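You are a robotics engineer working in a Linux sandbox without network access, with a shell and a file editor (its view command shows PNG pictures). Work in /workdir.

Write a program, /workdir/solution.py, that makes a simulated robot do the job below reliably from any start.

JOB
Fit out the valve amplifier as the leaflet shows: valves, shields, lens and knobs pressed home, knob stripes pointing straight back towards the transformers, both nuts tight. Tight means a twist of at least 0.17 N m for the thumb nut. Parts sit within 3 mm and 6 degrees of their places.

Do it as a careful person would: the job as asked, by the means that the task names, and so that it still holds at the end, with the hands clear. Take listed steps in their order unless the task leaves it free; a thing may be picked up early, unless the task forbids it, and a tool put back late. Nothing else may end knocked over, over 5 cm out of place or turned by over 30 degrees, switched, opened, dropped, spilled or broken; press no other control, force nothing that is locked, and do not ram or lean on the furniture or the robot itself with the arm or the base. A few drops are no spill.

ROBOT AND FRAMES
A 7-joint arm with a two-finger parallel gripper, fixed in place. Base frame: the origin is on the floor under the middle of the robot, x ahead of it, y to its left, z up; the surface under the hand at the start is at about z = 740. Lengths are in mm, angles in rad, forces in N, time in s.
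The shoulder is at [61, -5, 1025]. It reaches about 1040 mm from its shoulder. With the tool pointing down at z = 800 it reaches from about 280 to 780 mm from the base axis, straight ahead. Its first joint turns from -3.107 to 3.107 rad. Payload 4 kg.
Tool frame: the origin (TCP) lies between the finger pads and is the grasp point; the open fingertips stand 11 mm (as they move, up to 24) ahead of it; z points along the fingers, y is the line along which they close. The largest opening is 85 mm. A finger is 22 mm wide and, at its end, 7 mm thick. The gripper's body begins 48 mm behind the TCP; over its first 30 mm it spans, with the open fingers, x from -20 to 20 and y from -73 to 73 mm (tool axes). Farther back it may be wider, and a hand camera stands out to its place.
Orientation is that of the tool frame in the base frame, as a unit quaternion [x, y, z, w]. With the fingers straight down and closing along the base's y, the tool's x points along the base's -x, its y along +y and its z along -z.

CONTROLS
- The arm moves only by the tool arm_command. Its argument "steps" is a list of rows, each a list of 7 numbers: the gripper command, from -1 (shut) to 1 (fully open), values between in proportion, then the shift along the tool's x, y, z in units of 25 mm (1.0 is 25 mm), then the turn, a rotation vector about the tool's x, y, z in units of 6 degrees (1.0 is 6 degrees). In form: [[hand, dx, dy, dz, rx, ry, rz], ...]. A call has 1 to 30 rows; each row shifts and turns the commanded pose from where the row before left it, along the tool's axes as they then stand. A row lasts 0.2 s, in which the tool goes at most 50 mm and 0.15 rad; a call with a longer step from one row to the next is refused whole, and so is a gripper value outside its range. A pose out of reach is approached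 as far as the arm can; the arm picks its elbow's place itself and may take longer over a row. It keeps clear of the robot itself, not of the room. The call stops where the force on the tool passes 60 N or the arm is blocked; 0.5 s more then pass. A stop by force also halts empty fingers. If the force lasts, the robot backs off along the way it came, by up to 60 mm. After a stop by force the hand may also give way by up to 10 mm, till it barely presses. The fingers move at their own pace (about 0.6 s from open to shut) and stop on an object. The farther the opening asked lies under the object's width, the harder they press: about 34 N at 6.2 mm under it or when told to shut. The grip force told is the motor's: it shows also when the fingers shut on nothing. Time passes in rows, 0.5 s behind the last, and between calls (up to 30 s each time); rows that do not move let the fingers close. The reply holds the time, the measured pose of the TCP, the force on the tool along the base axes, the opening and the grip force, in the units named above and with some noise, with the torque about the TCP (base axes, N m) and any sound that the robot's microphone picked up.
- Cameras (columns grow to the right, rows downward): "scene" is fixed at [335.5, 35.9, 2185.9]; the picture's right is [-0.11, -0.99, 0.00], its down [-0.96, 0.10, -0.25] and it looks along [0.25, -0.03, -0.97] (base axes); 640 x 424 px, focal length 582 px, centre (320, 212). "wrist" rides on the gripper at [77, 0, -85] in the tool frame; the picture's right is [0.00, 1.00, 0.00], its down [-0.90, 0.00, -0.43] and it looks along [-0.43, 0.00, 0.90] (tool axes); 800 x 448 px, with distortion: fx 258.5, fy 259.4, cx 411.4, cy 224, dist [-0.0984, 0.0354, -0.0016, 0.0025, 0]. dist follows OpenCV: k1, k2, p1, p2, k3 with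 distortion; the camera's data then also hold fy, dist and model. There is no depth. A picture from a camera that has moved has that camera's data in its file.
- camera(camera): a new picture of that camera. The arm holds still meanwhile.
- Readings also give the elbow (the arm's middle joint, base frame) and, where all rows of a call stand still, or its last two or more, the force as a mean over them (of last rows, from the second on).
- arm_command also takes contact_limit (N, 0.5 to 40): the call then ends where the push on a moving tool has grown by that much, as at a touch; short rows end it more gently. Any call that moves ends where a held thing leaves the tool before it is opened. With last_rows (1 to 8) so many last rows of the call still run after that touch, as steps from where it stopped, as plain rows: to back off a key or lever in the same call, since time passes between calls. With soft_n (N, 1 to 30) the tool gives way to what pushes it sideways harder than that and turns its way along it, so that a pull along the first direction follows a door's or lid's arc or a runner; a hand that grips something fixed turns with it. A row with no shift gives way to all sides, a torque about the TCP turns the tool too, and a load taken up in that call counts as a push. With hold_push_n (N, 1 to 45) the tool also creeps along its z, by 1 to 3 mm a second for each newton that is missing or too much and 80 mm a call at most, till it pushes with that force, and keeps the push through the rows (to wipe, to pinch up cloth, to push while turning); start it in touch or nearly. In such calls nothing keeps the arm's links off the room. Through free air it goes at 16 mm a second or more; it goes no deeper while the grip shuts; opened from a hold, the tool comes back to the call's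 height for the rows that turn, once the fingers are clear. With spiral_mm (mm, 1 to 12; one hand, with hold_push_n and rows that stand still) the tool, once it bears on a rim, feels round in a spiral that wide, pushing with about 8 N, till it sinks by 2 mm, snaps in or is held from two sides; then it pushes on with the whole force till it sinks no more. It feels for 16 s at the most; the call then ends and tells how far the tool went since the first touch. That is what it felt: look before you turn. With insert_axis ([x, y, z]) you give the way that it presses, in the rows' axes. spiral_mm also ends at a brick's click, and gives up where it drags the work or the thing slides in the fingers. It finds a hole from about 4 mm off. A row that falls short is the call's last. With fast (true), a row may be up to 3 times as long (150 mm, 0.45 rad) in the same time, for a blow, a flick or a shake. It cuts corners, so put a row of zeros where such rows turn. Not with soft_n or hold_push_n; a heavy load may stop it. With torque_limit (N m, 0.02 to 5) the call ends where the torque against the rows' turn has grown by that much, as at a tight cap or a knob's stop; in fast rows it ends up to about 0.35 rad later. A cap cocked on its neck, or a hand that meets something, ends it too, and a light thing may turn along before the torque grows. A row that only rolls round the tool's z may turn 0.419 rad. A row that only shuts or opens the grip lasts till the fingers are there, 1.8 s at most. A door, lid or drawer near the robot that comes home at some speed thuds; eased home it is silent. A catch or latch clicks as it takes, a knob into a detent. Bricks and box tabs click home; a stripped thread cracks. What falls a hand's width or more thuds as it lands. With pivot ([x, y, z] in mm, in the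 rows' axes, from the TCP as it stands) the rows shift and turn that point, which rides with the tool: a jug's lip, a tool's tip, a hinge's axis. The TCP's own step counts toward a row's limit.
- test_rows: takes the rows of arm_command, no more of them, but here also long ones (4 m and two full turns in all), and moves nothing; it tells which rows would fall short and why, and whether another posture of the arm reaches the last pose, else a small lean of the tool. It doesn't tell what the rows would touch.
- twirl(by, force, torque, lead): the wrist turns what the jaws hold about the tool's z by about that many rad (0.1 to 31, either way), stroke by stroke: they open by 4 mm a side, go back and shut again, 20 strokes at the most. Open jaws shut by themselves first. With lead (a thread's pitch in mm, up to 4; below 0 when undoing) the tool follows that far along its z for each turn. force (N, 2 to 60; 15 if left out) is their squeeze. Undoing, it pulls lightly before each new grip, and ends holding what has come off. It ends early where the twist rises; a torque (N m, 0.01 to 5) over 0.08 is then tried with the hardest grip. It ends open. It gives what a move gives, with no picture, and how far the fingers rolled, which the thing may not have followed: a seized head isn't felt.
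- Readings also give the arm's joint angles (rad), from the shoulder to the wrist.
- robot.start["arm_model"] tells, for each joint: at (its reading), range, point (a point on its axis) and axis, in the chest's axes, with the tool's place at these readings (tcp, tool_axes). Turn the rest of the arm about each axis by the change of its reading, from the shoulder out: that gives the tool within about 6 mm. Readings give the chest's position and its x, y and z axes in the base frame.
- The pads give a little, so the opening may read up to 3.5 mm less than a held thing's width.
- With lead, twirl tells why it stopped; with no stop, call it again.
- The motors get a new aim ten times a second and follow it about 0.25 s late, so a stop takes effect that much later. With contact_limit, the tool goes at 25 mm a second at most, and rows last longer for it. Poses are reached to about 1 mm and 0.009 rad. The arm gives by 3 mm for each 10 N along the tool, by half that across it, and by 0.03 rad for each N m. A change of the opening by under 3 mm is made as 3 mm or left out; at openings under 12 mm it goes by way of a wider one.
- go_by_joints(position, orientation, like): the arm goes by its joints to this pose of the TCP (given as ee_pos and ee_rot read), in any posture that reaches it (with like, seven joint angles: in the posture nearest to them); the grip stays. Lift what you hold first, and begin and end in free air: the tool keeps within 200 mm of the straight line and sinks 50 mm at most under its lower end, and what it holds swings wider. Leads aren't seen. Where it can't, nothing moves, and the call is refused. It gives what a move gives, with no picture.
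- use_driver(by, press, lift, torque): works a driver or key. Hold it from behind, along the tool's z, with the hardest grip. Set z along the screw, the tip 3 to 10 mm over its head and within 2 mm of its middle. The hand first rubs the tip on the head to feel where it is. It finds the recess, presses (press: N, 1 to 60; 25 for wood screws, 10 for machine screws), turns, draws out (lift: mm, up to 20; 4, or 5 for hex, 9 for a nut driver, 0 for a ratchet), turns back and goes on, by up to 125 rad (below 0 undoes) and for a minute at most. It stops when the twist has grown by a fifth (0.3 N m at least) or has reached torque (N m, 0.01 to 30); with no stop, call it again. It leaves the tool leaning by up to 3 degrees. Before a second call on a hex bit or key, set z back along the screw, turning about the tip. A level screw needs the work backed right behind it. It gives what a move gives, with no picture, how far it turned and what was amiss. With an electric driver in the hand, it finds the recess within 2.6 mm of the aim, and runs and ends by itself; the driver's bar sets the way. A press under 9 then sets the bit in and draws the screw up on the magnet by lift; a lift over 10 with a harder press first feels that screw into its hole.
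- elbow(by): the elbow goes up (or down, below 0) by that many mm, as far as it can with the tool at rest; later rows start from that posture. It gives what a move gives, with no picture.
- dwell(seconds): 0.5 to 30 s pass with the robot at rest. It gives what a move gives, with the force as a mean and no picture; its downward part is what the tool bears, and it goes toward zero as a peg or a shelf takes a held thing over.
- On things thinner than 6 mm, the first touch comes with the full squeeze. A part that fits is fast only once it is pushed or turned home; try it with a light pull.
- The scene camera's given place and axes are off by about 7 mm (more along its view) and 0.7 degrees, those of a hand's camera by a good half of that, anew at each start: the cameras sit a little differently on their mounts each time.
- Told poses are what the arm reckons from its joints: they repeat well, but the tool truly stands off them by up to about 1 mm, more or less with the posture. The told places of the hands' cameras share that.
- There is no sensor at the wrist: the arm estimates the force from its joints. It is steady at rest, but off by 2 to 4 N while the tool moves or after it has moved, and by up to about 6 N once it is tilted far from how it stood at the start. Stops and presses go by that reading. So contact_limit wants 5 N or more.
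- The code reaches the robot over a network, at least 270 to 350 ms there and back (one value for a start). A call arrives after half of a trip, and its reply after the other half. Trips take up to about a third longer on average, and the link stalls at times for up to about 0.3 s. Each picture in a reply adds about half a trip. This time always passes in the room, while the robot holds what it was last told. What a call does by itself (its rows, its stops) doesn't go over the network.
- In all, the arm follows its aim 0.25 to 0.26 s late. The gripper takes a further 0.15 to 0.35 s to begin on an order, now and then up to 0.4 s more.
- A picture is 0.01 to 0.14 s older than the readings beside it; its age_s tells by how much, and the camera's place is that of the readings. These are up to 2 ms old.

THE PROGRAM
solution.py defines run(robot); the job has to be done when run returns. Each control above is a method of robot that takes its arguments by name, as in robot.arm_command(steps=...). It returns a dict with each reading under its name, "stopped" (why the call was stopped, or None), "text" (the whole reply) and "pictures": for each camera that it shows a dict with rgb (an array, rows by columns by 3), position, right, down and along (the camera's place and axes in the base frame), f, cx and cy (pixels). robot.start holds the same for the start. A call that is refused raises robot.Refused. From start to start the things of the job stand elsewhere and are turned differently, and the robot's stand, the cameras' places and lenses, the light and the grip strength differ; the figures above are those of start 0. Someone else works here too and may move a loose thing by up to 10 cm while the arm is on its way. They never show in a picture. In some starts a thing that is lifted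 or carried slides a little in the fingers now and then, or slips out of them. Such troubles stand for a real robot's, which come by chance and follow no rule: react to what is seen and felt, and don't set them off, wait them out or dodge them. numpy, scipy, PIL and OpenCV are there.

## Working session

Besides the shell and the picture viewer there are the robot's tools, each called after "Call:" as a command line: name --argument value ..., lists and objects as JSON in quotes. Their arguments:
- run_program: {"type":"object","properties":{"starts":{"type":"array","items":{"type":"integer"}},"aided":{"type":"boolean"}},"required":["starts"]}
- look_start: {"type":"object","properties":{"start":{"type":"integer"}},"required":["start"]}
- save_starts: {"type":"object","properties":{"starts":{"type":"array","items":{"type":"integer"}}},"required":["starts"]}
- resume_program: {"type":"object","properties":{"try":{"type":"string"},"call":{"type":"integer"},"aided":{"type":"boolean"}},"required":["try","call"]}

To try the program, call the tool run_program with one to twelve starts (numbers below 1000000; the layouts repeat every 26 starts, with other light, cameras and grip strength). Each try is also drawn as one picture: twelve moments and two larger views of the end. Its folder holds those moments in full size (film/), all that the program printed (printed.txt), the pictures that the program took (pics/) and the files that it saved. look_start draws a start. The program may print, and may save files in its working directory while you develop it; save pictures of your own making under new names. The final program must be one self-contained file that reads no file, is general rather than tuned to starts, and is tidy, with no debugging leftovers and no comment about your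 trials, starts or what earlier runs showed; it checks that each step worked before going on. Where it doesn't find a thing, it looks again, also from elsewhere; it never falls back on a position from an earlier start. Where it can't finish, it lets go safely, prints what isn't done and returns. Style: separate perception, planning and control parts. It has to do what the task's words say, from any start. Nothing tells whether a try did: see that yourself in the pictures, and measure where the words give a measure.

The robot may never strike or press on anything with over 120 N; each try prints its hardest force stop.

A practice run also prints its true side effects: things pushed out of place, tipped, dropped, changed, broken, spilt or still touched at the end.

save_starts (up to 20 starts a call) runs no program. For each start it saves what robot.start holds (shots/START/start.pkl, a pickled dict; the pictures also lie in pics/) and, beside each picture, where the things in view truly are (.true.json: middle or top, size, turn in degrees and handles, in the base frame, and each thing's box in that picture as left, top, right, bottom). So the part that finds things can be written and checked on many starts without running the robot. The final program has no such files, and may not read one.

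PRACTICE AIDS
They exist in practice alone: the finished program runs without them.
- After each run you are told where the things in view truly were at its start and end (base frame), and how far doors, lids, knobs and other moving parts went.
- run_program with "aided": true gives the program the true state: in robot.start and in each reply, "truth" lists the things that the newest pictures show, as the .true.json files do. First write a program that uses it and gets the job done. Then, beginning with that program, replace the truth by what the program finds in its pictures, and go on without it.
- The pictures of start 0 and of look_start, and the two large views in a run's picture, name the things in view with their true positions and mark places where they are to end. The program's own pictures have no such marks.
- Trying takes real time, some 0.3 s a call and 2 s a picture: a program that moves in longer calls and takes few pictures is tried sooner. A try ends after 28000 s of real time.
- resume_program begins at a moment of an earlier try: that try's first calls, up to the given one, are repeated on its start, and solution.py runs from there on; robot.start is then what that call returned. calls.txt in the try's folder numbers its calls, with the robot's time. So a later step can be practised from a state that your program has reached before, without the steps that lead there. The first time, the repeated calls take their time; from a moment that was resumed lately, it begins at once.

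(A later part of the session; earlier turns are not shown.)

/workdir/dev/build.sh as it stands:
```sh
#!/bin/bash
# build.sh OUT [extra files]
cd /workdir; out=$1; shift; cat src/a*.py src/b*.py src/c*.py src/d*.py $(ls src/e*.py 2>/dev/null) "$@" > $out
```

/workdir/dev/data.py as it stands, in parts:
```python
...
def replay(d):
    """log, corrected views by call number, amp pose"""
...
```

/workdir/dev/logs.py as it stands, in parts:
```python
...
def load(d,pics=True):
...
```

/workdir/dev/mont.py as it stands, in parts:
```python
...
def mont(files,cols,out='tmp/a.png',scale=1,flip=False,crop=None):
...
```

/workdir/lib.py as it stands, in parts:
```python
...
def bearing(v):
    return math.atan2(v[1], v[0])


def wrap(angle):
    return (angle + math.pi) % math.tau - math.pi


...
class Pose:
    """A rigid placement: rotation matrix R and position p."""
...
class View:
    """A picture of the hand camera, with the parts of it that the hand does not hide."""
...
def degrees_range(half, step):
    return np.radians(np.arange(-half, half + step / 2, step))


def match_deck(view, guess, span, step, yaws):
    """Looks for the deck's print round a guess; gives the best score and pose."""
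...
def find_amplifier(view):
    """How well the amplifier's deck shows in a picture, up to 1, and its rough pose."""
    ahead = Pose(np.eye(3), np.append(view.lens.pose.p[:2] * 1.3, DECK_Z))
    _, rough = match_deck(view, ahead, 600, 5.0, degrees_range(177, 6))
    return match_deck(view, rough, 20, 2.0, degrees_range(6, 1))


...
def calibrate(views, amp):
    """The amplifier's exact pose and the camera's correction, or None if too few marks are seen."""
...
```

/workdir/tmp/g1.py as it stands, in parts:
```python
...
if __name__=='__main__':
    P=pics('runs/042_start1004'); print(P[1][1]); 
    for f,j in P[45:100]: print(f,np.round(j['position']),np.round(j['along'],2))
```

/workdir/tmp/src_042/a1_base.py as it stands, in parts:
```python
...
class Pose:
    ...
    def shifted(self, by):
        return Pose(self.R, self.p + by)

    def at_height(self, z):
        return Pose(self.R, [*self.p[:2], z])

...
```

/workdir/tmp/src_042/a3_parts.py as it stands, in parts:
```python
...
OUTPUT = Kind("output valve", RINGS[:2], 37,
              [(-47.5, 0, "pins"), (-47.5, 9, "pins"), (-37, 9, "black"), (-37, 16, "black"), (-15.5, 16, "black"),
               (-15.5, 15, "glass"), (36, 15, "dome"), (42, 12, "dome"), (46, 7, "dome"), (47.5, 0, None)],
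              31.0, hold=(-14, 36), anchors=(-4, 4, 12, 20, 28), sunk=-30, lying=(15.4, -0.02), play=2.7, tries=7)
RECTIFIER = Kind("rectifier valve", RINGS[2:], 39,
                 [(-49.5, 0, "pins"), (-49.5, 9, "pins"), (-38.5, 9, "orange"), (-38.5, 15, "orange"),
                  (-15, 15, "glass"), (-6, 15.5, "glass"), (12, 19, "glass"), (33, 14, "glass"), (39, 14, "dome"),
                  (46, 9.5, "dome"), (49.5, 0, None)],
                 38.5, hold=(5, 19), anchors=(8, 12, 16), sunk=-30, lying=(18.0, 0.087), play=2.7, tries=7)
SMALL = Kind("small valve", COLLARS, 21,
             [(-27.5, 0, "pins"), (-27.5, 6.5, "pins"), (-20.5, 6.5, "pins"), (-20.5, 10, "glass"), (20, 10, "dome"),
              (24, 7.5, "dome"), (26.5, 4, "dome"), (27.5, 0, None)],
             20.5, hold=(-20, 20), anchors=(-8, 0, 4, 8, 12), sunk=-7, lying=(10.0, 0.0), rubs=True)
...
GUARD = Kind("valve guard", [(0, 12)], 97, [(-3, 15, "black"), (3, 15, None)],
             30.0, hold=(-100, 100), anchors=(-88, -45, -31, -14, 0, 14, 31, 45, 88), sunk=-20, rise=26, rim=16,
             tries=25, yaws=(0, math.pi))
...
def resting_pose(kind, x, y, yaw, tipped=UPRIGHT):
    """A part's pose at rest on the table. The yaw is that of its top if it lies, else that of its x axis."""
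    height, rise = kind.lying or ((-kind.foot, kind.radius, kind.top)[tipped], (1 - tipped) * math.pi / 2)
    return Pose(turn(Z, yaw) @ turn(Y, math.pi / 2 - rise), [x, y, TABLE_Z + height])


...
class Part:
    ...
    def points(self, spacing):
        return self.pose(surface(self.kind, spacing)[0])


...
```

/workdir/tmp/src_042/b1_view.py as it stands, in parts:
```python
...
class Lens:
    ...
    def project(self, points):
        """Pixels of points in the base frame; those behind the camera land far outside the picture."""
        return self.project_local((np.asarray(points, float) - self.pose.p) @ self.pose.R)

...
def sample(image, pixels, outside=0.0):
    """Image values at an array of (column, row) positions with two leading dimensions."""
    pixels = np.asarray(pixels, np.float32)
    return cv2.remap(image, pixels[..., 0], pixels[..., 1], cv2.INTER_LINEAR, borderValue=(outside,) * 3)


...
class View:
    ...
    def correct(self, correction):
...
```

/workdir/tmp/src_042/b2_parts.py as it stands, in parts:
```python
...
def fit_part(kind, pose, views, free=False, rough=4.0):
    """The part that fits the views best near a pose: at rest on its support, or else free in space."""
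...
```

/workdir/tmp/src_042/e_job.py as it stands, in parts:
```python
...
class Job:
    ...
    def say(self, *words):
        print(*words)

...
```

View /workdir/tmp/a.png

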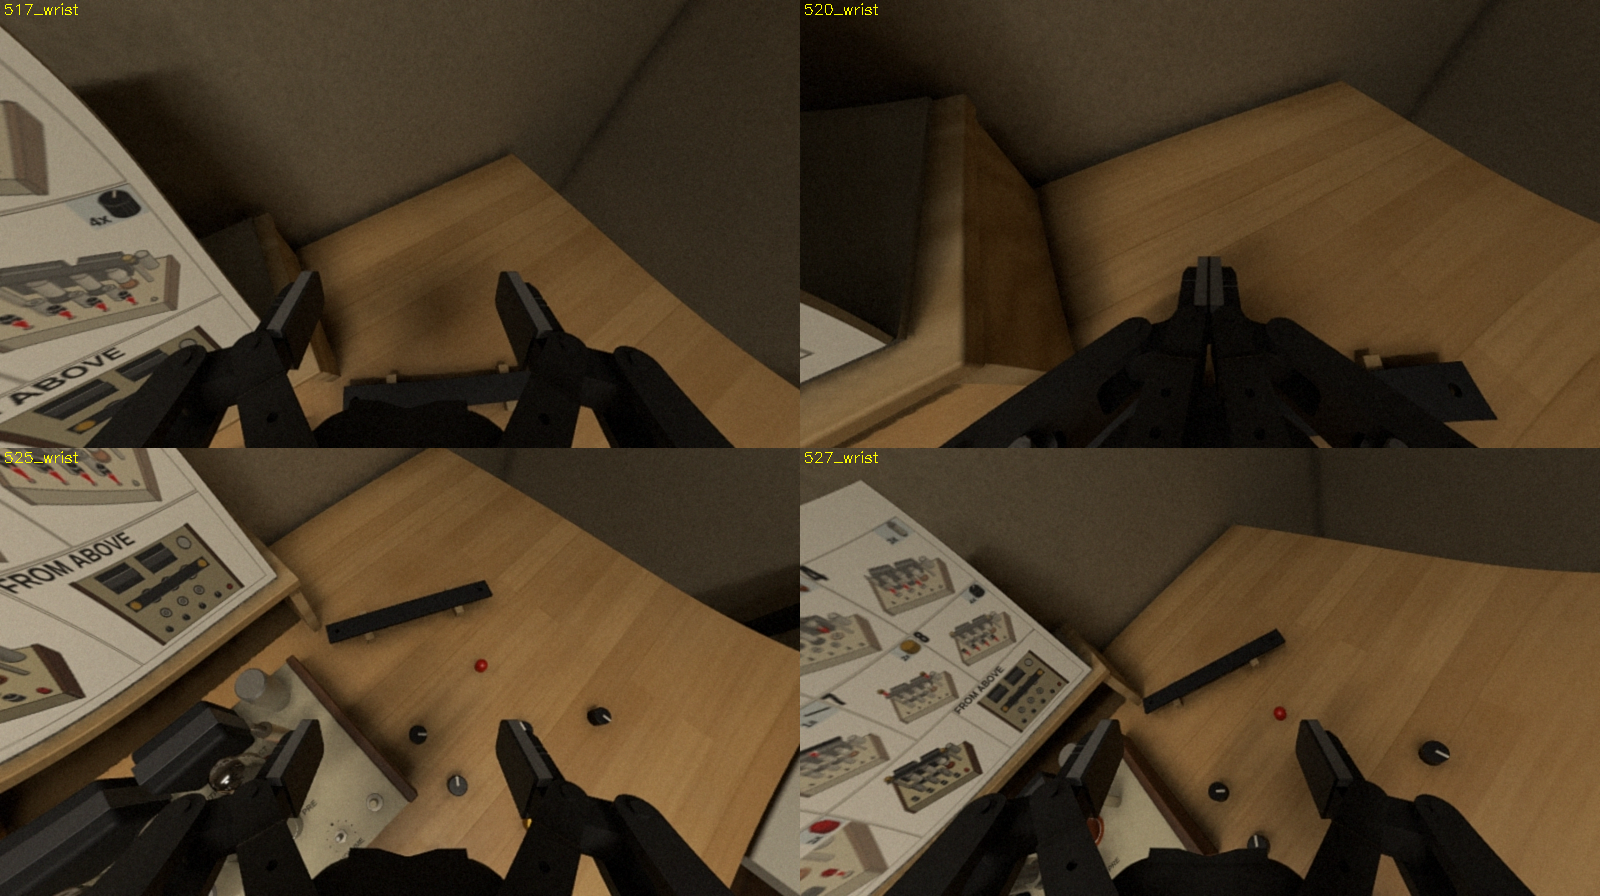

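```bash
cd /workdir && export OMP_NUM_THREADS=1 && dev/build.sh lib.py && cat >> dev/data.py <<'E'
def plain_views(d,n=17):
    """views of a run without log: dict by picture number, amp pose"""
    import json
    F=sorted(x for x in os.listdir(d+'/pics') if x.endswith('wrist.png') and not x.startswith('000'))
    F.sort(key=lambda x:int(x.split('_')[0]))
    def pic(f): return dict(json.load(open(d+'/pics/'+f[:-3]+'json')),rgb=np.ascontiguousarray(cv2.imread(d+'/pics/'+f)[...,::-1]))
    f=f'{d}/cal.pkl'
    if not os.path.exists(f):
        V=[View(pic(x),85,np.zeros(6)) for x in F[:n]]; amp,corr=calibrate(V,find_amplifier(V[0])[1]); pickle.dump((amp.R,amp.p,corr),open(f,'wb'))
    R,p,corr=pickle.load(open(f,'rb'))
    class VV(dict):
        def __missing__(s,n): s[n]=View(pic('%03d_wrist.png'%n),85,corr); return s[n]
    V=VV(); V.calls=[int(x.split('_')[0]) for x in F]; V.corr=corr
    return V,Pose(R,p)
E
cat > tmp/g2.py <<'E'
import sys; sys.path.insert(0,'/workdir')
from dev.data import *
V,amp=plain_views('runs/042_start1000')
print(amp.p,math.degrees(bearing(amp.R[:,0])))
for n in V.calls[:45]:
    s,p=match_deck(V[n],amp,20,2.0,degrees_range(4,.5))
    print(n,round(s,2),(p.p-amp.p).round(1),round(math.degrees(wrap(bearing(p.R[:,0])-bearing(amp.R[:,0]))),1))
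E
python tmp/g2.py
```

```text
[ 469.83 -484.1   792.08] -135.03677347164034
3 0.76 [0.2 0.3 0. ] -0.5
6 0.76 [ 0. -0.  0.] 0.5
8 0.77 [ 0.1 -0.1  0. ] -0.5
13 0.73 [ 0.7 -0.   0. ] -0.5
15 0.71 [ 0.4 -0.1  0. ] -0.5
18 0.0 [0. 0. 0.] 0.0
20 0.5 [-1.9  0.3  0. ] 0.5
23 0.53 [-0.8 -0.   0. ] 0.5
25 0.5 [-3.1  2.   0. ] -0.5
28 0.51 [-0.2  1.   0. ] -0.5
30 0.43 [2.1 3.1 0. ] 1.0
33 0.76 [0.2 0.4 0. ] -0.5
35 0.77 [-0.2 -0.3  0. ] -0.5
38 0.45 [-3.3 -0.3  0. ] 1.0
40 0.0 [0. 0. 0.] 0.0
43 0.5 [-1.1 -3.7  0. ] 1.0
45 0.5 [ 0.  -0.1  0. ] -1.0
48 0.51 [5.9 4.1 0. ] -1.5
50 0.0 [0. 0. 0.] 0.0
54 0.68 [-0.4 -0.5  0. ] -1.0
57 0.0 [0. 0. 0.] 0.0
90 0.71 [0.4 0.2 0. ] -1.0
92 0.66 [-0.1  1.4  0. ] -1.0
123 0.0 [0. 0. 0.] 0.0
126 0.0 [0. 0. 0.] 0.0
146 0.45 [-2.4 10.5  0. ] 0.0
148 0.0 [0. 0. 0.] 0.0
187 0.48 [ 0.6 -5.2  0. ] 2.0
189 0.62 [ 0.6 -6.2  0. ] 2.0
193 0.37 [-17.   -0.6   0. ] 0.0
196 0.0 [0. 0. 0.] 0.0
199 0.5 [ 0.8 -6.   0. ] 2.0
201 0.47 [ 0.7 -5.4  0. ] 2.0
203 0.49 [-0.5 -2.6  0. ] 2.0
205 0.41 [ 2.1 -2.8  0. ] 2.0
207 0.42 [ 4.4 -1.8  0. ] 3.0
210 0.68 [ 1.9 -4.3  0. ] 1.5
212 0.68 [ 1.6 -5.7  0. ] 2.5
214 0.44 [-1.5 -6.3  0. ] 1.5
216 0.0 [0. 0. 0.] 0.0
218 0.5 [ -1.6 -12.3   0. ] 3.5
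220 0.44 [ 1.7 -5.   0. ] 0.5
222 0.47 [8.3 1.1 0. ] 0.5
225 0.0 [0. 0. 0.] 0.0
227 0.67 [ 1.8 -5.1  0. ] 1.5
```

```bash
cd /workdir && cat dev/build.sh && dev/build.sh solution.py dev/wrap.py && echo "DEV_LIMIT=345" >> solution.py
```

```text
#!/bin/bash
# build.sh OUT [extra files]
cd /workdir; out=$1; shift; cat src/a*.py src/b*.py src/c*.py src/d*.py $(ls src/e*.py 2>/dev/null) "$@" > $out
```

Call:
run_program --starts '[1000]' --aided true

```text
start 1000: the program ran to its end; ended at 346 s after 160 calls; force stops 0; side effects: amp valve1 is still touched; picture: runs/043_start1000/film.png
truly, at the start (base frame, mm): valve amplifier middle [470.0, -484.0, 821.0], turned -135.0 degrees; valve guard middle [288.0, -810.0, 757.0], turned -118.0 degrees; small valve middle [633.0, -123.0, 750.0], turned -52.0 degrees; small valve middle [772.0, -120.0, 750.0], turned -98.0 degrees; small valve middle [827.0, -221.0, 750.0], turned 130.0 degrees; output valve middle [433.0, -92.0, 755.0], turned 151.0 degrees; output valve middle [366.0, -190.0, 755.0], turned 111.0 degrees; rectifier valve middle [691.0, -376.0, 758.0], turned 106.0 degrees; valve shield middle [836.0, -378.0, 754.0], turned 79.0 degrees; valve shield middle [444.0, -248.0, 754.0], turned -49.0 degrees; valve shield middle [403.0, -306.0, 754.0], turned -93.0 degrees; amplifier knob middle [298.0, -304.0, 748.0], turned 74.0 degrees; amplifier knob middle [243.0, -448.0, 748.0], turned -170.0 degrees; amplifier knob middle [215.0, -561.0, 748.0], turned 50.0 degrees; amplifier knob middle [131.0, -752.0, 748.0], turned -155.0 degrees; lamp lens middle [142.0, -649.0, 748.0], turned 147.0 degrees
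truly, at the end (base frame, mm): valve amplifier middle [470.0, -484.0, 821.0], turned -135.0 degrees; valve guard middle [288.0, -810.0, 757.0], turned -118.0 degrees; small valve middle [493.0, -402.0, 834.0], turned -15.0 degrees; small valve middle [827.0, -221.0, 750.0], turned 130.0 degrees; output valve middle [479.0, -493.0, 829.0], turned 62.0 degrees; output valve middle [523.0, -449.0, 829.0], turned 77.0 degrees; rectifier valve middle [435.0, -537.0, 831.0], turned 47.0 degrees; valve shield middle [836.0, -378.0, 754.0], turned 79.0 degrees; valve shield middle [444.0, -248.0, 754.0], turned -49.0 degrees; valve shield middle [403.0, -306.0, 754.0], turned -93.0 degrees; amplifier knob middle [298.0, -304.0, 748.0], turned 74.0 degrees; amplifier knob middle [243.0, -448.0, 748.0], turned -170.0 degrees; amplifier knob middle [215.0, -561.0, 748.0], turned 50.0 degrees; amplifier knob middle [131.0, -752.0, 748.0], turned -155.0 degrees; lamp lens middle [142.0, -649.0, 748.0], turned 147.0 degrees; thumb nut middle [290.0, -391.0, 747.0], turned -24.0 degrees
dev time limit
```

```bash
cd /workdir && cat runs/043_start1000/say.txt; paste <(sed -n 95,150p runs/042_start1000/calls.txt) <(sed -n 95,150p runs/043_start1000/calls.txt); cat dev/logs.py
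```

```text
39 output valve (-62, 12) fit [ 365. -190.] 0 4.5
44   seen 0.82 moved 0.3 0 None
49   gap 0.2 off [ 0.1  0.2 -0.2]
56   touch [-0.1 -0.5  5.4]
62    push 15 5.7
63   press [-0.   0.1 -0.3] True
66 output valve (0, 12) fit [433. -92.] 0 3.4
72   seen 0.88 moved 1.1 0 None
77   gap 0.2 off [ 0.2 -0.2  0.2]
85   touch [-0.1 -0.2 13.5]
92    push 18 9.0
93   press [-0.1 -0.5  4.5] True
96 rectifier valve (62, 12) fetch [ 691. -376.] 0 3.9
101   seen 0.79 moved 1.5 2 None
106   gap -0.5 off [-0.3 -0.4 -0.1]
111   laid [ 0.1  0.8 -0.2]
114 rectifier valve (62, 12) fit [540. -34.] 0 6.8
120   seen 0.82 moved 2.3 2 None
125   gap 0.0 off [ 0.1 -0.3 -0.2]
132   touch [0.8 0.6 9.7]
140    push 20 9.8
141   press [-0.3  0.2 -0.2] True
144 small valve (-75, -42) fit [ 771. -121.] 0 5.2
149   seen 0.81 moved 1.2 1 None
154   gap 0.0 off [ 0.1 -0.4  0. ]
peak MB 429
95 208.3 s arm_command	95 203.8 s arm_command
96 209.7 s arm_command	96 206.1 s arm_command
97 212.0 s arm_command	97 208.1 s arm_command
98 214.1 s arm_command	98 218.0 s go_by_joints
99 223.9 s go_by_joints	99 218.4 s camera
100 224.3 s camera	100 221.2 s arm_command
101 227.0 s arm_command	101 221.6 s camera
102 227.3 s camera	102 223.7 s arm_command
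103 229.3 s arm_command	103 225.4 s arm_command
104 231.1 s arm_command	104 226.5 s arm_command
105 232.2 s arm_command	105 229.0 s arm_command
106 234.7 s arm_command	106 231.0 s arm_command
107 236.6 s arm_command	107 232.7 s arm_command
108 238.1 s arm_command	108 235.3 s arm_command
109 240.8 s arm_command	109 239.2 s go_by_joints
110 244.6 s go_by_joints	110 241.8 s arm_command
111 247.2 s arm_command	111 244.6 s arm_command
112 249.7 s arm_command	112 246.1 s arm_command
113 251.2 s arm_command	113 247.7 s arm_command
114 252.9 s arm_command	114 250.4 s arm_command
115 255.6 s arm_command	115 252.9 s arm_command
116 257.9 s arm_command	116 259.9 s go_by_joints
117 264.9 s go_by_joints	117 266.7 s go_by_joints
118 271.7 s go_by_joints	118 267.0 s camera
119 272.1 s camera	119 269.7 s arm_command
120 274.9 s arm_command	120 270.1 s camera
121 275.3 s camera	121 272.4 s arm_command
122 277.7 s arm_command	122 274.1 s arm_command
123 279.1 s arm_command	123 275.2 s arm_command
124 280.2 s arm_command	124 277.7 s arm_command
125 282.7 s arm_command	125 279.3 s arm_command
126 284.7 s arm_command	126 280.9 s arm_command
127 286.2 s arm_command	127 283.7 s arm_command
128 289.4 s arm_command	128 287.2 s go_by_joints
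129 291.5 s go_by_joints	129 290.5 s go_by_joints
130 296.4 s go_by_joints	130 292.9 s arm_command
131 298.6 s go_by_joints	131 294.1 s arm_command
132 300.7 s arm_command	132 296.2 s arm_command
133 302.0 s arm_command	133 297.4 s arm_command
134 303.1 s arm_command	134 298.4 s arm_command
135 304.7 s arm_command	135 299.5 s arm_command
136 305.8 s arm_command	136 300.6 s arm_command
137 306.8 s arm_command	137 301.8 s arm_command
138 307.9 s arm_command	138 302.9 s arm_command
139 309.0 s arm_command	139 304.0 s arm_command
140 310.1 s arm_command	140 305.2 s arm_command
141 311.2 s arm_command	141 306.3 s arm_command
142 312.3 s arm_command	142 307.7 s arm_command
143 313.4 s arm_command	143 309.2 s arm_command
144 314.5 s arm_command	144 311.4 s arm_command
145 316.2 s arm_command	145 315.4 s arm_command
146 318.2 s arm_command	146 318.3 s go_by_joints
147 322.4 s go_by_joints	147 318.7 s camera
148 326.3 s go_by_joints	148 321.5 s arm_command
149 329.0 s arm_command	149 321.9 s camera
150 330.5 s arm_command	150 324.2 s arm_command
import pickle, cv2, numpy as np, glob, json
def load(d,pics=True):
    out=[]; f=open(f'{d}/log.pkl','rb')
    while True:
        try: out.append(pickle.load(f))
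        except (EOFError,pickle.UnpicklingError): break
    if pics:
        files={c:sorted(glob.glob(f'{d}/pics/*_{c}.png'),key=lambda f:int(f.split('/')[-1].split('_')[0])) for c in('wrist','scene')}
        for n,name,args,r in out:
            if isinstance(r,dict) and r.get('pictures'):
                for c,p in r['pictures'].items():
                    p['file']=files[c].pop(0); p['rgb']=cv2.imread(p['file'])[:,:,::-1].copy()
    return out
def shots(d):
    """wrist pictures with the gap at the time, and the merged truth"""
    L=load(d); out=[]; T=[]; gap=85
    for n,name,a,r in L:
        if not isinstance(r,dict): continue
        gap=r.get('finger_gap',gap)
        if r.get('pictures') and n: out.append((r['pictures']['wrist'],gap))
        for t in r.get('truth') or []:
            if not any(u['name']==t['name'] and np.abs(np.subtract(u['centre'],t['centre'])).max()<3 for u in T): T.append(t)
    return out,T,L[0][3]
```

```bash
cd /workdir && cat > solution.py <<'E'
def run(robot):
    s=robot.start
    print({k:v for k,v in s.items() if k in('ee_pos','ee_rot','wrist_force','finger_gap','joint angles','stopped','time_s')})
    r=robot.camera(camera="scene")
    for t in r.get('truth',[]):
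        if 'amplifier'==t['name'].split()[-1] or 'rect' in t['name'] or 'output' in t['name']: print(t['name'],t['centre'],t['yaw'])
    r=robot.camera(camera="wrist")
E
```

```text
(no output)
```

Call:
resume_program --try "042_start1000" --call 134 --aided true

```text
start 1000: the program ran to its end; ended at 304 s after 2 calls; force stops 0; side effects: amp valve5 is still touched; picture: runs/044_start1000/film.png
truly, at the start (base frame, mm): valve amplifier middle [470.0, -484.0, 821.0], turned -135.0 degrees; valve guard middle [288.0, -810.0, 757.0], turned -118.0 degrees; small valve middle [633.0, -123.0, 750.0], turned -52.0 degrees; small valve middle [772.0, -120.0, 750.0], turned -98.0 degrees; small valve middle [827.0, -221.0, 750.0], turned 130.0 degrees; output valve middle [433.0, -92.0, 755.0], turned 151.0 degrees; output valve middle [366.0, -190.0, 755.0], turned 111.0 degrees; rectifier valve middle [691.0, -376.0, 758.0], turned 106.0 degrees; valve shield middle [836.0, -378.0, 754.0], turned 79.0 degrees; valve shield middle [444.0, -248.0, 754.0], turned -49.0 degrees; valve shield middle [403.0, -306.0, 754.0], turned -93.0 degrees; amplifier knob middle [298.0, -304.0, 748.0], turned 74.0 degrees; amplifier knob middle [243.0, -448.0, 748.0], turned -170.0 degrees; amplifier knob middle [215.0, -561.0, 748.0], turned 50.0 degrees; amplifier knob middle [131.0, -752.0, 748.0], turned -155.0 degrees; lamp lens middle [142.0, -649.0, 748.0], turned 147.0 degrees
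truly, at the end (base frame, mm): valve amplifier middle [470.0, -486.0, 821.0], turned -135.0 degrees; valve guard middle [288.0, -810.0, 757.0], turned -118.0 degrees; small valve middle [633.0, -123.0, 750.0], turned -52.0 degrees; small valve middle [772.0, -120.0, 750.0], turned -98.0 degrees; small valve middle [827.0, -221.0, 750.0], turned 130.0 degrees; output valve middle [479.0, -494.0, 829.0], turned 63.0 degrees; output valve middle [523.0, -450.0, 829.0], turned 78.0 degrees; rectifier valve middle [432.0, -537.0, 872.0], turned 52.0 degrees; valve shield middle [836.0, -378.0, 754.0], turned 79.0 degrees; valve shield middle [444.0, -248.0, 754.0], turned -49.0 degrees; valve shield middle [403.0, -306.0, 754.0], turned -93.0 degrees; amplifier knob middle [298.0, -304.0, 748.0], turned 74.0 degrees; amplifier knob middle [243.0, -448.0, 748.0], turned -170.0 degrees; amplifier knob middle [131.0, -752.0, 748.0], turned -155.0 degrees; lamp lens middle [142.0, -649.0, 748.0], turned 147.0 degrees; thumb nut middle [290.0, -391.0, 747.0], turned -24.0 degrees
{'stopped': None, 'time_s': 303.1, 'ee_pos': [422.8, -528.4, 879.8], 'ee_rot': [0.35, 0.845, -0.155, 0.373], 'wrist_force': [-25.9, 24.3, 24.0], 'finger_gap': 37.5, 'joint angles': [-0.688, 0.714, 0.559, 1.957, -2.15, 0.592, -0.949]}
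valve amplifier [470.0, -486.0, 821.0] -135.0
output valve [479.0, -494.0, 829.0] 63.0
output valve [523.0, -450.0, 829.0] 78.0
rectifier valve [432.0, -538.0, 872.0] 52.0
```

View /workdir/runs/044_start1000/film.png

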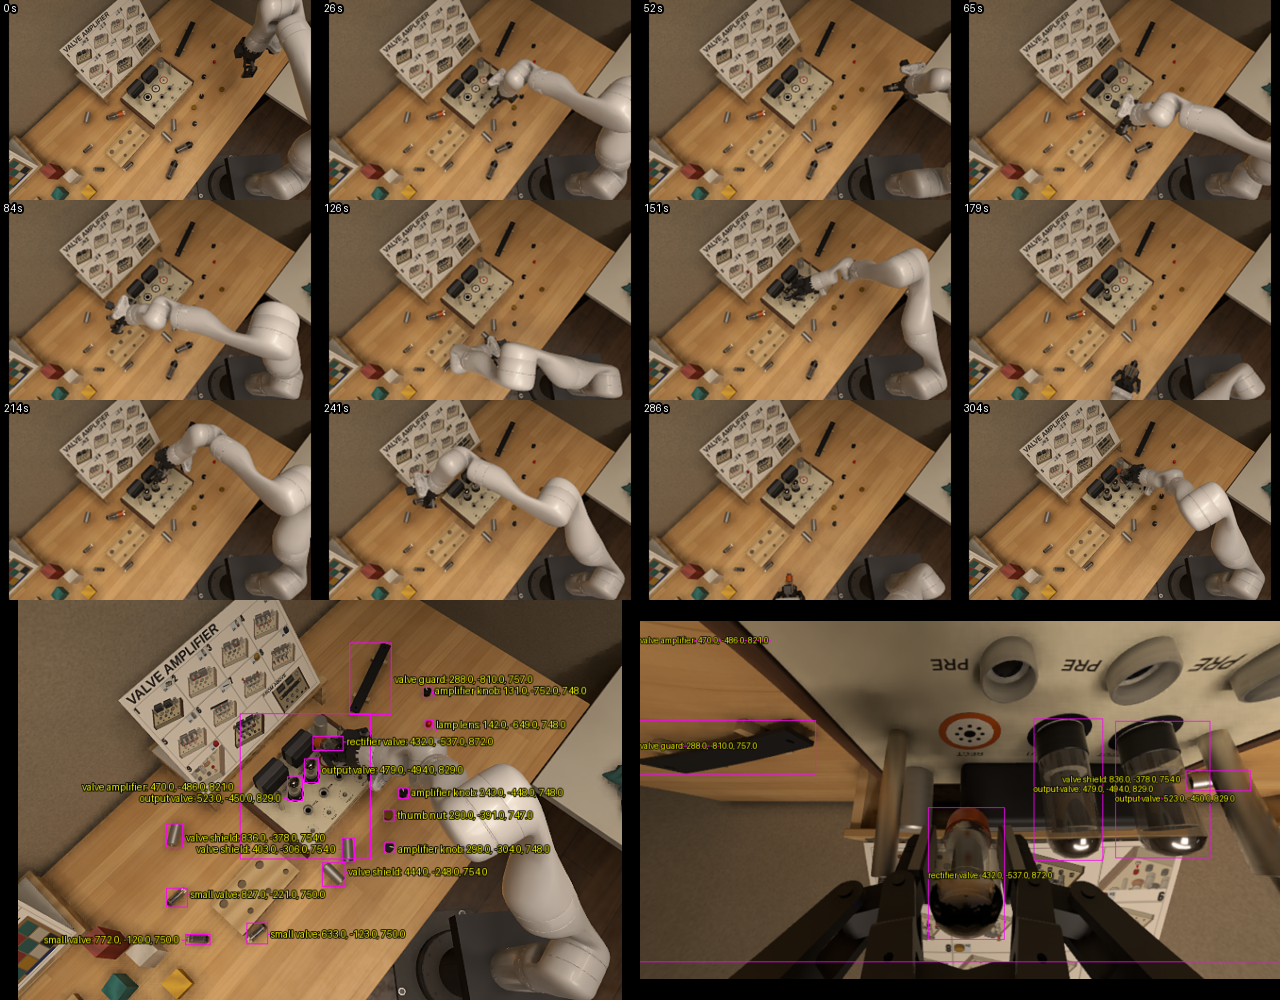

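Call:
resume_program --try "042_start1000" --call 131 --aided true

```text
start 1000: the program ran to its end; ended at 300 s after 2 calls; force stops 0; side effects: amp valve5 is still touched; picture: runs/045_start1000/film.png
truly, at the start (base frame, mm): valve amplifier middle [470.0, -484.0, 821.0], turned -135.0 degrees; valve guard middle [288.0, -810.0, 757.0], turned -118.0 degrees; small valve middle [633.0, -123.0, 750.0], turned -52.0 degrees; small valve middle [772.0, -120.0, 750.0], turned -98.0 degrees; small valve middle [827.0, -221.0, 750.0], turned 130.0 degrees; output valve middle [433.0, -92.0, 755.0], turned 151.0 degrees; output valve middle [366.0, -190.0, 755.0], turned 111.0 degrees; rectifier valve middle [691.0, -376.0, 758.0], turned 106.0 degrees; valve shield middle [836.0, -378.0, 754.0], turned 79.0 degrees; valve shield middle [444.0, -248.0, 754.0], turned -49.0 degrees; valve shield middle [403.0, -306.0, 754.0], turned -93.0 degrees; amplifier knob middle [298.0, -304.0, 748.0], turned 74.0 degrees; amplifier knob middle [243.0, -448.0, 748.0], turned -170.0 degrees; amplifier knob middle [215.0, -561.0, 748.0], turned 50.0 degrees; amplifier knob middle [131.0, -752.0, 748.0], turned -155.0 degrees; lamp lens middle [142.0, -649.0, 748.0], turned 147.0 degrees
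truly, at the end (base frame, mm): valve amplifier middle [470.0, -484.0, 821.0], turned -135.0 degrees; valve guard middle [288.0, -810.0, 757.0], turned -118.0 degrees; small valve middle [633.0, -123.0, 750.0], turned -52.0 degrees; small valve middle [772.0, -120.0, 750.0], turned -98.0 degrees; small valve middle [827.0, -221.0, 750.0], turned 130.0 degrees; output valve middle [479.0, -493.0, 829.0], turned 63.0 degrees; output valve middle [523.0, -449.0, 829.0], turned 77.0 degrees; rectifier valve middle [441.0, -542.0, 981.0], turned 51.0 degrees; valve shield middle [836.0, -378.0, 754.0], turned 79.0 degrees; valve shield middle [444.0, -248.0, 754.0], turned -49.0 degrees; valve shield middle [403.0, -306.0, 754.0], turned -93.0 degrees; amplifier knob middle [298.0, -304.0, 748.0], turned 74.0 degrees; amplifier knob middle [243.0, -448.0, 748.0], turned -170.0 degrees; amplifier knob middle [215.0, -561.0, 748.0], turned 50.0 degrees; amplifier knob middle [131.0, -752.0, 748.0], turned -155.0 degrees; thumb nut middle [290.0, -391.0, 747.0], turned -24.0 degrees
{'stopped': None, 'time_s': 298.6, 'ee_pos': [424.9, -526.7, 999.8], 'ee_rot': [0.35, 0.846, -0.156, 0.371], 'wrist_force': [3.3, -0.6, 0.8], 'finger_gap': 38.5, 'joint angles': [-0.677, 0.457, 0.539, 1.845, -1.482, 0.435, -1.58]}
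valve amplifier [470.0, -484.0, 821.0] -135.0
output valve [479.0, -493.0, 829.0] 63.0
output valve [523.0, -449.0, 829.0] 77.0
rectifier valve [441.0, -542.0, 981.0] 51.0
```

Call:
resume_program --try "042_start1000" --call 128 --aided true

```text
start 1000: the program ran to its end; ended at 291 s after 2 calls; force stops 0; side effects: amp valve5 is still touched; picture: runs/046_start1000/film.png
truly, at the start (base frame, mm): valve amplifier middle [470.0, -484.0, 821.0], turned -135.0 degrees; valve guard middle [288.0, -810.0, 757.0], turned -118.0 degrees; small valve middle [633.0, -123.0, 750.0], turned -52.0 degrees; small valve middle [772.0, -120.0, 750.0], turned -98.0 degrees; small valve middle [827.0, -221.0, 750.0], turned 130.0 degrees; output valve middle [433.0, -92.0, 755.0], turned 151.0 degrees; output valve middle [366.0, -190.0, 755.0], turned 111.0 degrees; rectifier valve middle [691.0, -376.0, 758.0], turned 106.0 degrees; valve shield middle [836.0, -378.0, 754.0], turned 79.0 degrees; valve shield middle [444.0, -248.0, 754.0], turned -49.0 degrees; valve shield middle [403.0, -306.0, 754.0], turned -93.0 degrees; amplifier knob middle [298.0, -304.0, 748.0], turned 74.0 degrees; amplifier knob middle [243.0, -448.0, 748.0], turned -170.0 degrees; amplifier knob middle [215.0, -561.0, 748.0], turned 50.0 degrees; amplifier knob middle [131.0, -752.0, 748.0], turned -155.0 degrees; lamp lens middle [142.0, -649.0, 748.0], turned 147.0 degrees
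truly, at the end (base frame, mm): valve amplifier middle [470.0, -484.0, 821.0], turned -135.0 degrees; valve guard middle [288.0, -810.0, 757.0], turned -118.0 degrees; small valve middle [633.0, -123.0, 750.0], turned -52.0 degrees; small valve middle [772.0, -120.0, 750.0], turned -98.0 degrees; small valve middle [827.0, -221.0, 750.0], turned 130.0 degrees; output valve middle [479.0, -493.0, 829.0], turned 63.0 degrees; output valve middle [523.0, -449.0, 829.0], turned 77.0 degrees; rectifier valve middle [539.0, -31.0, 975.0], turned 178.0 degrees; valve shield middle [836.0, -378.0, 754.0], turned 79.0 degrees; valve shield middle [444.0, -248.0, 754.0], turned -49.0 degrees; valve shield middle [403.0, -306.0, 754.0], turned -93.0 degrees; amplifier knob middle [298.0, -304.0, 748.0], turned 74.0 degrees; amplifier knob middle [243.0, -448.0, 748.0], turned -170.0 degrees; amplifier knob middle [215.0, -561.0, 748.0], turned 50.0 degrees; amplifier knob middle [131.0, -752.0, 748.0], turned -155.0 degrees; lamp lens middle [142.0, -649.0, 748.0], turned 147.0 degrees
{'stopped': None, 'time_s': 289.4, 'ee_pos': [539.5, -14.3, 999.6], 'ee_rot': [-0.659, 0.68, -0.225, -0.23], 'wrist_force': [2.1, -1.2, 0.4], 'finger_gap': 38.8, 'joint angles': [0.435, 0.578, 0.152, 1.431, 0.541, 1.401, -2.066]}
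valve amplifier [470.0, -484.0, 821.0] -135.0
output valve [479.0, -493.0, 829.0] 63.0
output valve [523.0, -449.0, 829.0] 77.0
rectifier valve [539.0, -31.0, 974.0] 178.0
```

```bash
cd /workdir && cp tmp/solution_042.py solution.py
ls runs | tail -5; python - <<'E'
import sys; sys.path.insert(0,'.')
from dev.mont import mont
import glob
f=[sorted(glob.glob(f'runs/{r}_start1000/pics/*wrist.png'))[-1] for r in('046','045','044')]
print(f)
mont(f,2)
E
```

```text
042_start1007
043_start1000
044_start1000
045_start1000
046_start1000
['runs/046_start1000/pics/159_wrist.png', 'runs/045_start1000/pics/162_wrist.png', 'runs/044_start1000/pics/166_wrist.png']
```

View /workdir/tmp/a.png

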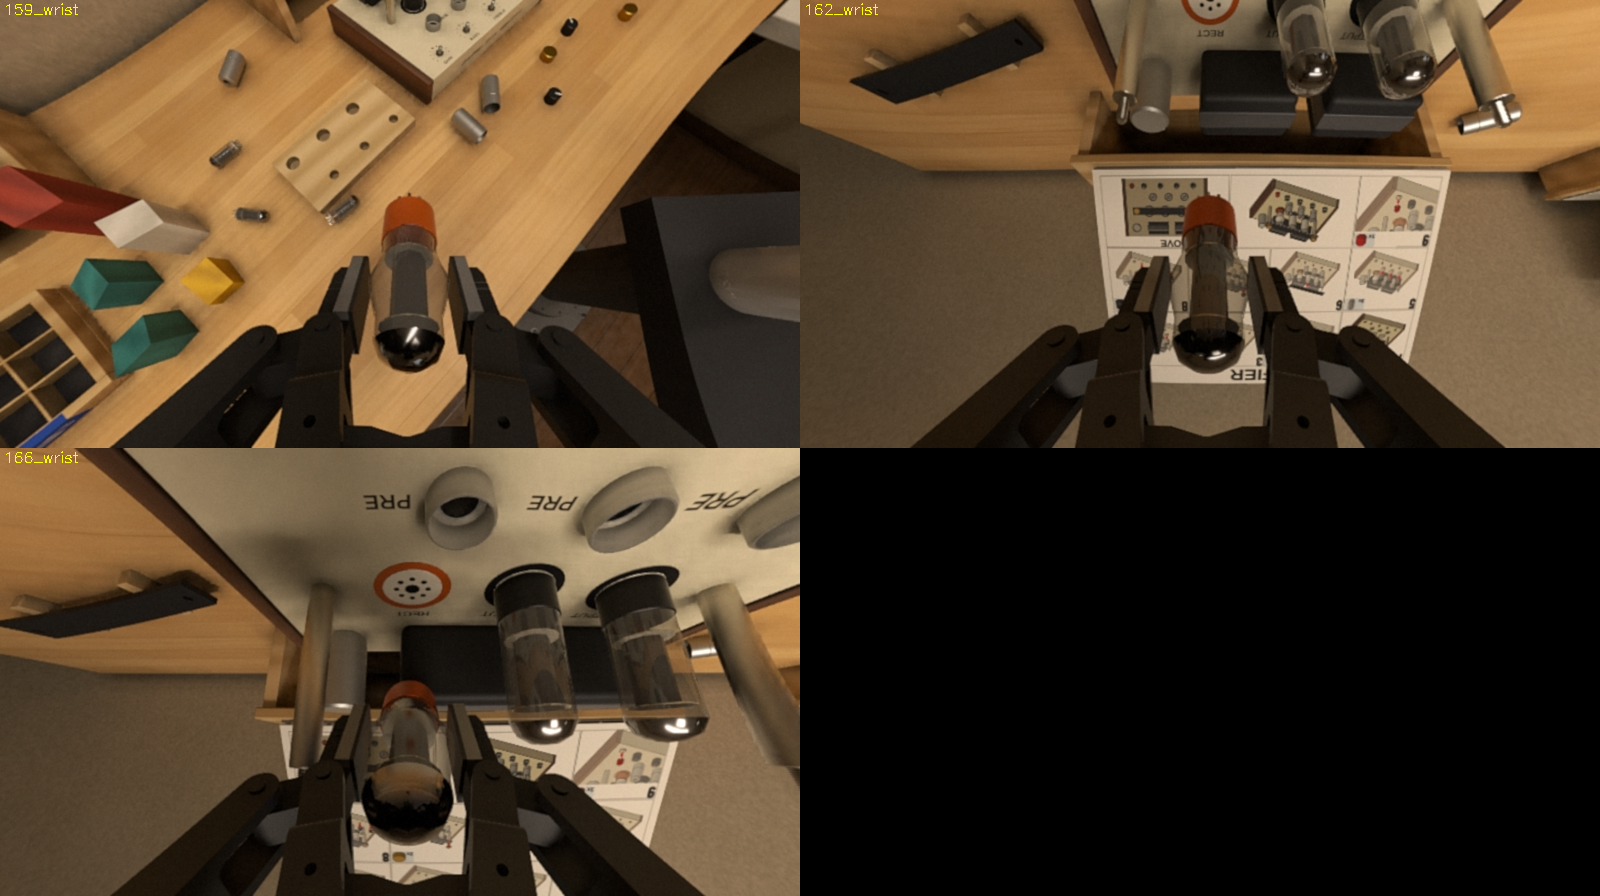

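```bash
cd /workdir && export OMP_NUM_THREADS=1 && cat > tmp/g3.py <<'E'
import sys,glob; sys.path.insert(0,'/workdir')
from dev.data import *
def share(part,v): return np.mean(sample(v.clear,v.lens.project(part.points(4.0))[None])>.99)
V,amp=plain_views('runs/042_start1004')
g=Part(GUARD,resting_pose(GUARD,695,-689,0).shifted(14*Z))
g=max((fit_part(GUARD,resting_pose(GUARD,695,-689,math.radians(y)).shifted(14*Z),[V[525],V[527],V[531]]) for y in range(0,180,15)),key=lambda p:p.score)
print(g.pose.p,g.score,math.degrees(g.yaw))
for a,b in((517,520),(534,537),(551,553),(566,569)):
    vb=V[b]; vb.opening=0; vb.correct(V.corr)
    s=fit_part(GUARD,g.pose,[V[a],vb]); print(a,share(g,V[a]),share(g,vb),s.score,np.linalg.norm(s.pose.p-g.pose.p))
# typical
for d in sorted(glob.glob('runs/039_*')+glob.glob('runs/040_*')):
    L,V,amp=replay(d); out=[]
    lines=open(d+'/say.txt').read().splitlines(); kind=None
    for l in lines:
        w=l.split()
        m=[k for k in KINDS if l.split(' ',1)[1].startswith(k+' (')]
        if m: kind=KINDS[m[0]]; xy=np.array(l.split('[')[1].split(']')[0].split(),float)
        if len(w)>1 and w[1]=='seen':
            n=int(w[0]); a=[c for c in V.calls if c<n][-1]
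            T=[t for t in V[n].truth+V[a].truth if NAMES.get(t['name']) is kind and np.linalg.norm(t['centre'][:2]-xy)<15]
            if not T: continue
            t=T[0]; y=t['yaw']+{OUTPUT:-90,RECTIFIER:-90,SMALL:-90}.get(kind,0)
            p=Part(kind,resting_pose(kind,*t['centre'][:2],math.radians(y)).at_height(t['centre'][2]))
            sh=share(p,V[a]),share(p,V[n])
            if max(sh)<.95: out.append((kind.name,np.round(sh,2).tolist(),w[2],w[4]))
            V.clear()
    print(d,out)
E
python tmp/g3.py
```

```text
[ 693.93 -691.52  757.  ] 0.8502560012256423 64.08447264342317
517 0.01598173515981735 0.09817351598173515 0.0 0.0
534 0.01293759512937595 0.11035007610350075 0.0 0.0
551 0.01293759512937595 0.03120243531202435 0.0 0.0
566 0.02511415525114155 0.1035007610350076 0.0 0.0
runs/039_start100 [('output valve', [0.46, 0.72], '0.70', '0.5'), ('output valve', [0.87, 0.83], '0.88', '3.1'), ('output valve', [0.66, 0.93], '0.90', '1.0'), ('rectifier valve', [0.61, 0.89], '0.79', '1.3'), ('rectifier valve', [0.56, 0.88], '0.80', '1.2'), ('rectifier valve', [0.57, 0.88], '0.78', '1.6'), ('rectifier valve', [0.58, 0.86], '0.80', '1.7')]
runs/039_start101 []
runs/039_start102 [('small valve', [0.55, 0.86], '0.72', '1.1')]
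runs/039_start103 []
runs/039_start104 []
runs/039_start105 []
runs/039_start22 [('output valve', [0.69, 0.8], '0.73', '0.6')]
runs/039_start24 []
runs/040_start106 []
runs/040_start107 []
runs/040_start108 [('output valve', [0.88, 0.87], '0.78', '0.9')]
runs/040_start109 []
runs/040_start110 []
runs/040_start111 []
runs/040_start112 [('output valve', [0.63, 0.79], '0.74', '0.7')]
runs/040_start113 [('output valve', [0.65, 0.79], '0.83', '1.4'), ('valve shield', [0.72, 0.23], '0.72', '2.1')]
```

```bash
cd /workdir && cat > solution.py <<'E'
import numpy as np
from scipy.spatial.transform import Rotation
def run(robot):
    s=robot.start
    def show(s):
        r=robot.camera(camera="wrist"); R=Rotation.from_quat(s['ee_rot']).as_matrix()
        for t in r.get('truth',[]):
            if 'rect' in t['name']: print(s['time_s'],s['ee_pos'],s['finger_gap'],s['grasp_force'],t['centre'],((np.array(t['centre'])-s['ee_pos'])@R).round(1))
        return R
    R=show(s)
    for d in (10,20,50,50,50,0,0):
        n=max(1,d//10)
        s=robot.arm_command(steps=[[-1,*(R[2]*d/n/25).tolist(),0,0,0]]*n); R=show(s)
E
```

```text
(no output)
```

Call:
resume_program --try "042_start1000" --call 126 --aided true

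```text
start 1000: the program ran to its end; ended at 300 s after 15 calls; force stops 0; side effects: amp valve5 is still touched; picture: runs/047_start1000/film.png
truly, at the start (base frame, mm): valve amplifier middle [470.0, -484.0, 821.0], turned -135.0 degrees; valve guard middle [288.0, -810.0, 757.0], turned -118.0 degrees; small valve middle [633.0, -123.0, 750.0], turned -52.0 degrees; small valve middle [772.0, -120.0, 750.0], turned -98.0 degrees; small valve middle [827.0, -221.0, 750.0], turned 130.0 degrees; output valve middle [433.0, -92.0, 755.0], turned 151.0 degrees; output valve middle [366.0, -190.0, 755.0], turned 111.0 degrees; rectifier valve middle [691.0, -376.0, 758.0], turned 106.0 degrees; valve shield middle [836.0, -378.0, 754.0], turned 79.0 degrees; valve shield middle [444.0, -248.0, 754.0], turned -49.0 degrees; valve shield middle [403.0, -306.0, 754.0], turned -93.0 degrees; amplifier knob middle [298.0, -304.0, 748.0], turned 74.0 degrees; amplifier knob middle [243.0, -448.0, 748.0], turned -170.0 degrees; amplifier knob middle [215.0, -561.0, 748.0], turned 50.0 degrees; amplifier knob middle [131.0, -752.0, 748.0], turned -155.0 degrees; lamp lens middle [142.0, -649.0, 748.0], turned 147.0 degrees
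truly, at the end (base frame, mm): valve amplifier middle [470.0, -484.0, 821.0], turned -135.0 degrees; valve guard middle [288.0, -810.0, 757.0], turned -118.0 degrees; small valve middle [633.0, -123.0, 750.0], turned -52.0 degrees; small valve middle [772.0, -120.0, 750.0], turned -98.0 degrees; small valve middle [827.0, -221.0, 750.0], turned 130.0 degrees; output valve middle [479.0, -493.0, 829.0], turned 63.0 degrees; output valve middle [523.0, -449.0, 829.0], turned 77.0 degrees; rectifier valve middle [538.0, -30.0, 927.0], turned 179.0 degrees; valve shield middle [836.0, -378.0, 754.0], turned 79.0 degrees; valve shield middle [444.0, -248.0, 754.0], turned -49.0 degrees; valve shield middle [403.0, -306.0, 754.0], turned -93.0 degrees; amplifier knob middle [298.0, -304.0, 748.0], turned 74.0 degrees; amplifier knob middle [243.0, -448.0, 748.0], turned -170.0 degrees; amplifier knob middle [215.0, -561.0, 748.0], turned 50.0 degrees; amplifier knob middle [131.0, -752.0, 748.0], turned -155.0 degrees; lamp lens middle [142.0, -649.0, 748.0], turned 147.0 degrees
284.7 [538.6, -14.1, 773.6] 38.8 38.1 [538.0, -33.0, 758.0] [ 5.4  0.1 23.9]
286.4 [538.4, -14.5, 783.3] 38.8 38.0 [538.0, -33.0, 768.0] [ 5.2 -0.2 23.4]
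288.2 [538.5, -13.8, 803.5] 38.8 37.6 [538.0, -33.0, 788.0] [ 5.7 -0.1 24. ]
290.6 [538.9, -13.9, 853.7] 38.8 37.6 [538.0, -33.0, 838.0] [ 5.5  0.3 24.1]
293.0 [538.6, -14.3, 903.3] 38.8 37.6 [538.0, -33.0, 888.0] [ 5.4  0.  23.5]
296.0 [538.4, -14.0, 953.1] 38.8 37.9 [538.0, -30.0, 927.0] [-3.3 -0.1 30.4]
297.6 [538.4, -14.0, 953.1] 38.8 37.5 [538.0, -30.0, 927.0] [-3.3 -0.1 30.4]
299.2 [538.4, -14.0, 953.1] 38.8 37.7 [538.0, -30.0, 927.0] [-3.3 -0.1 30.4]
```

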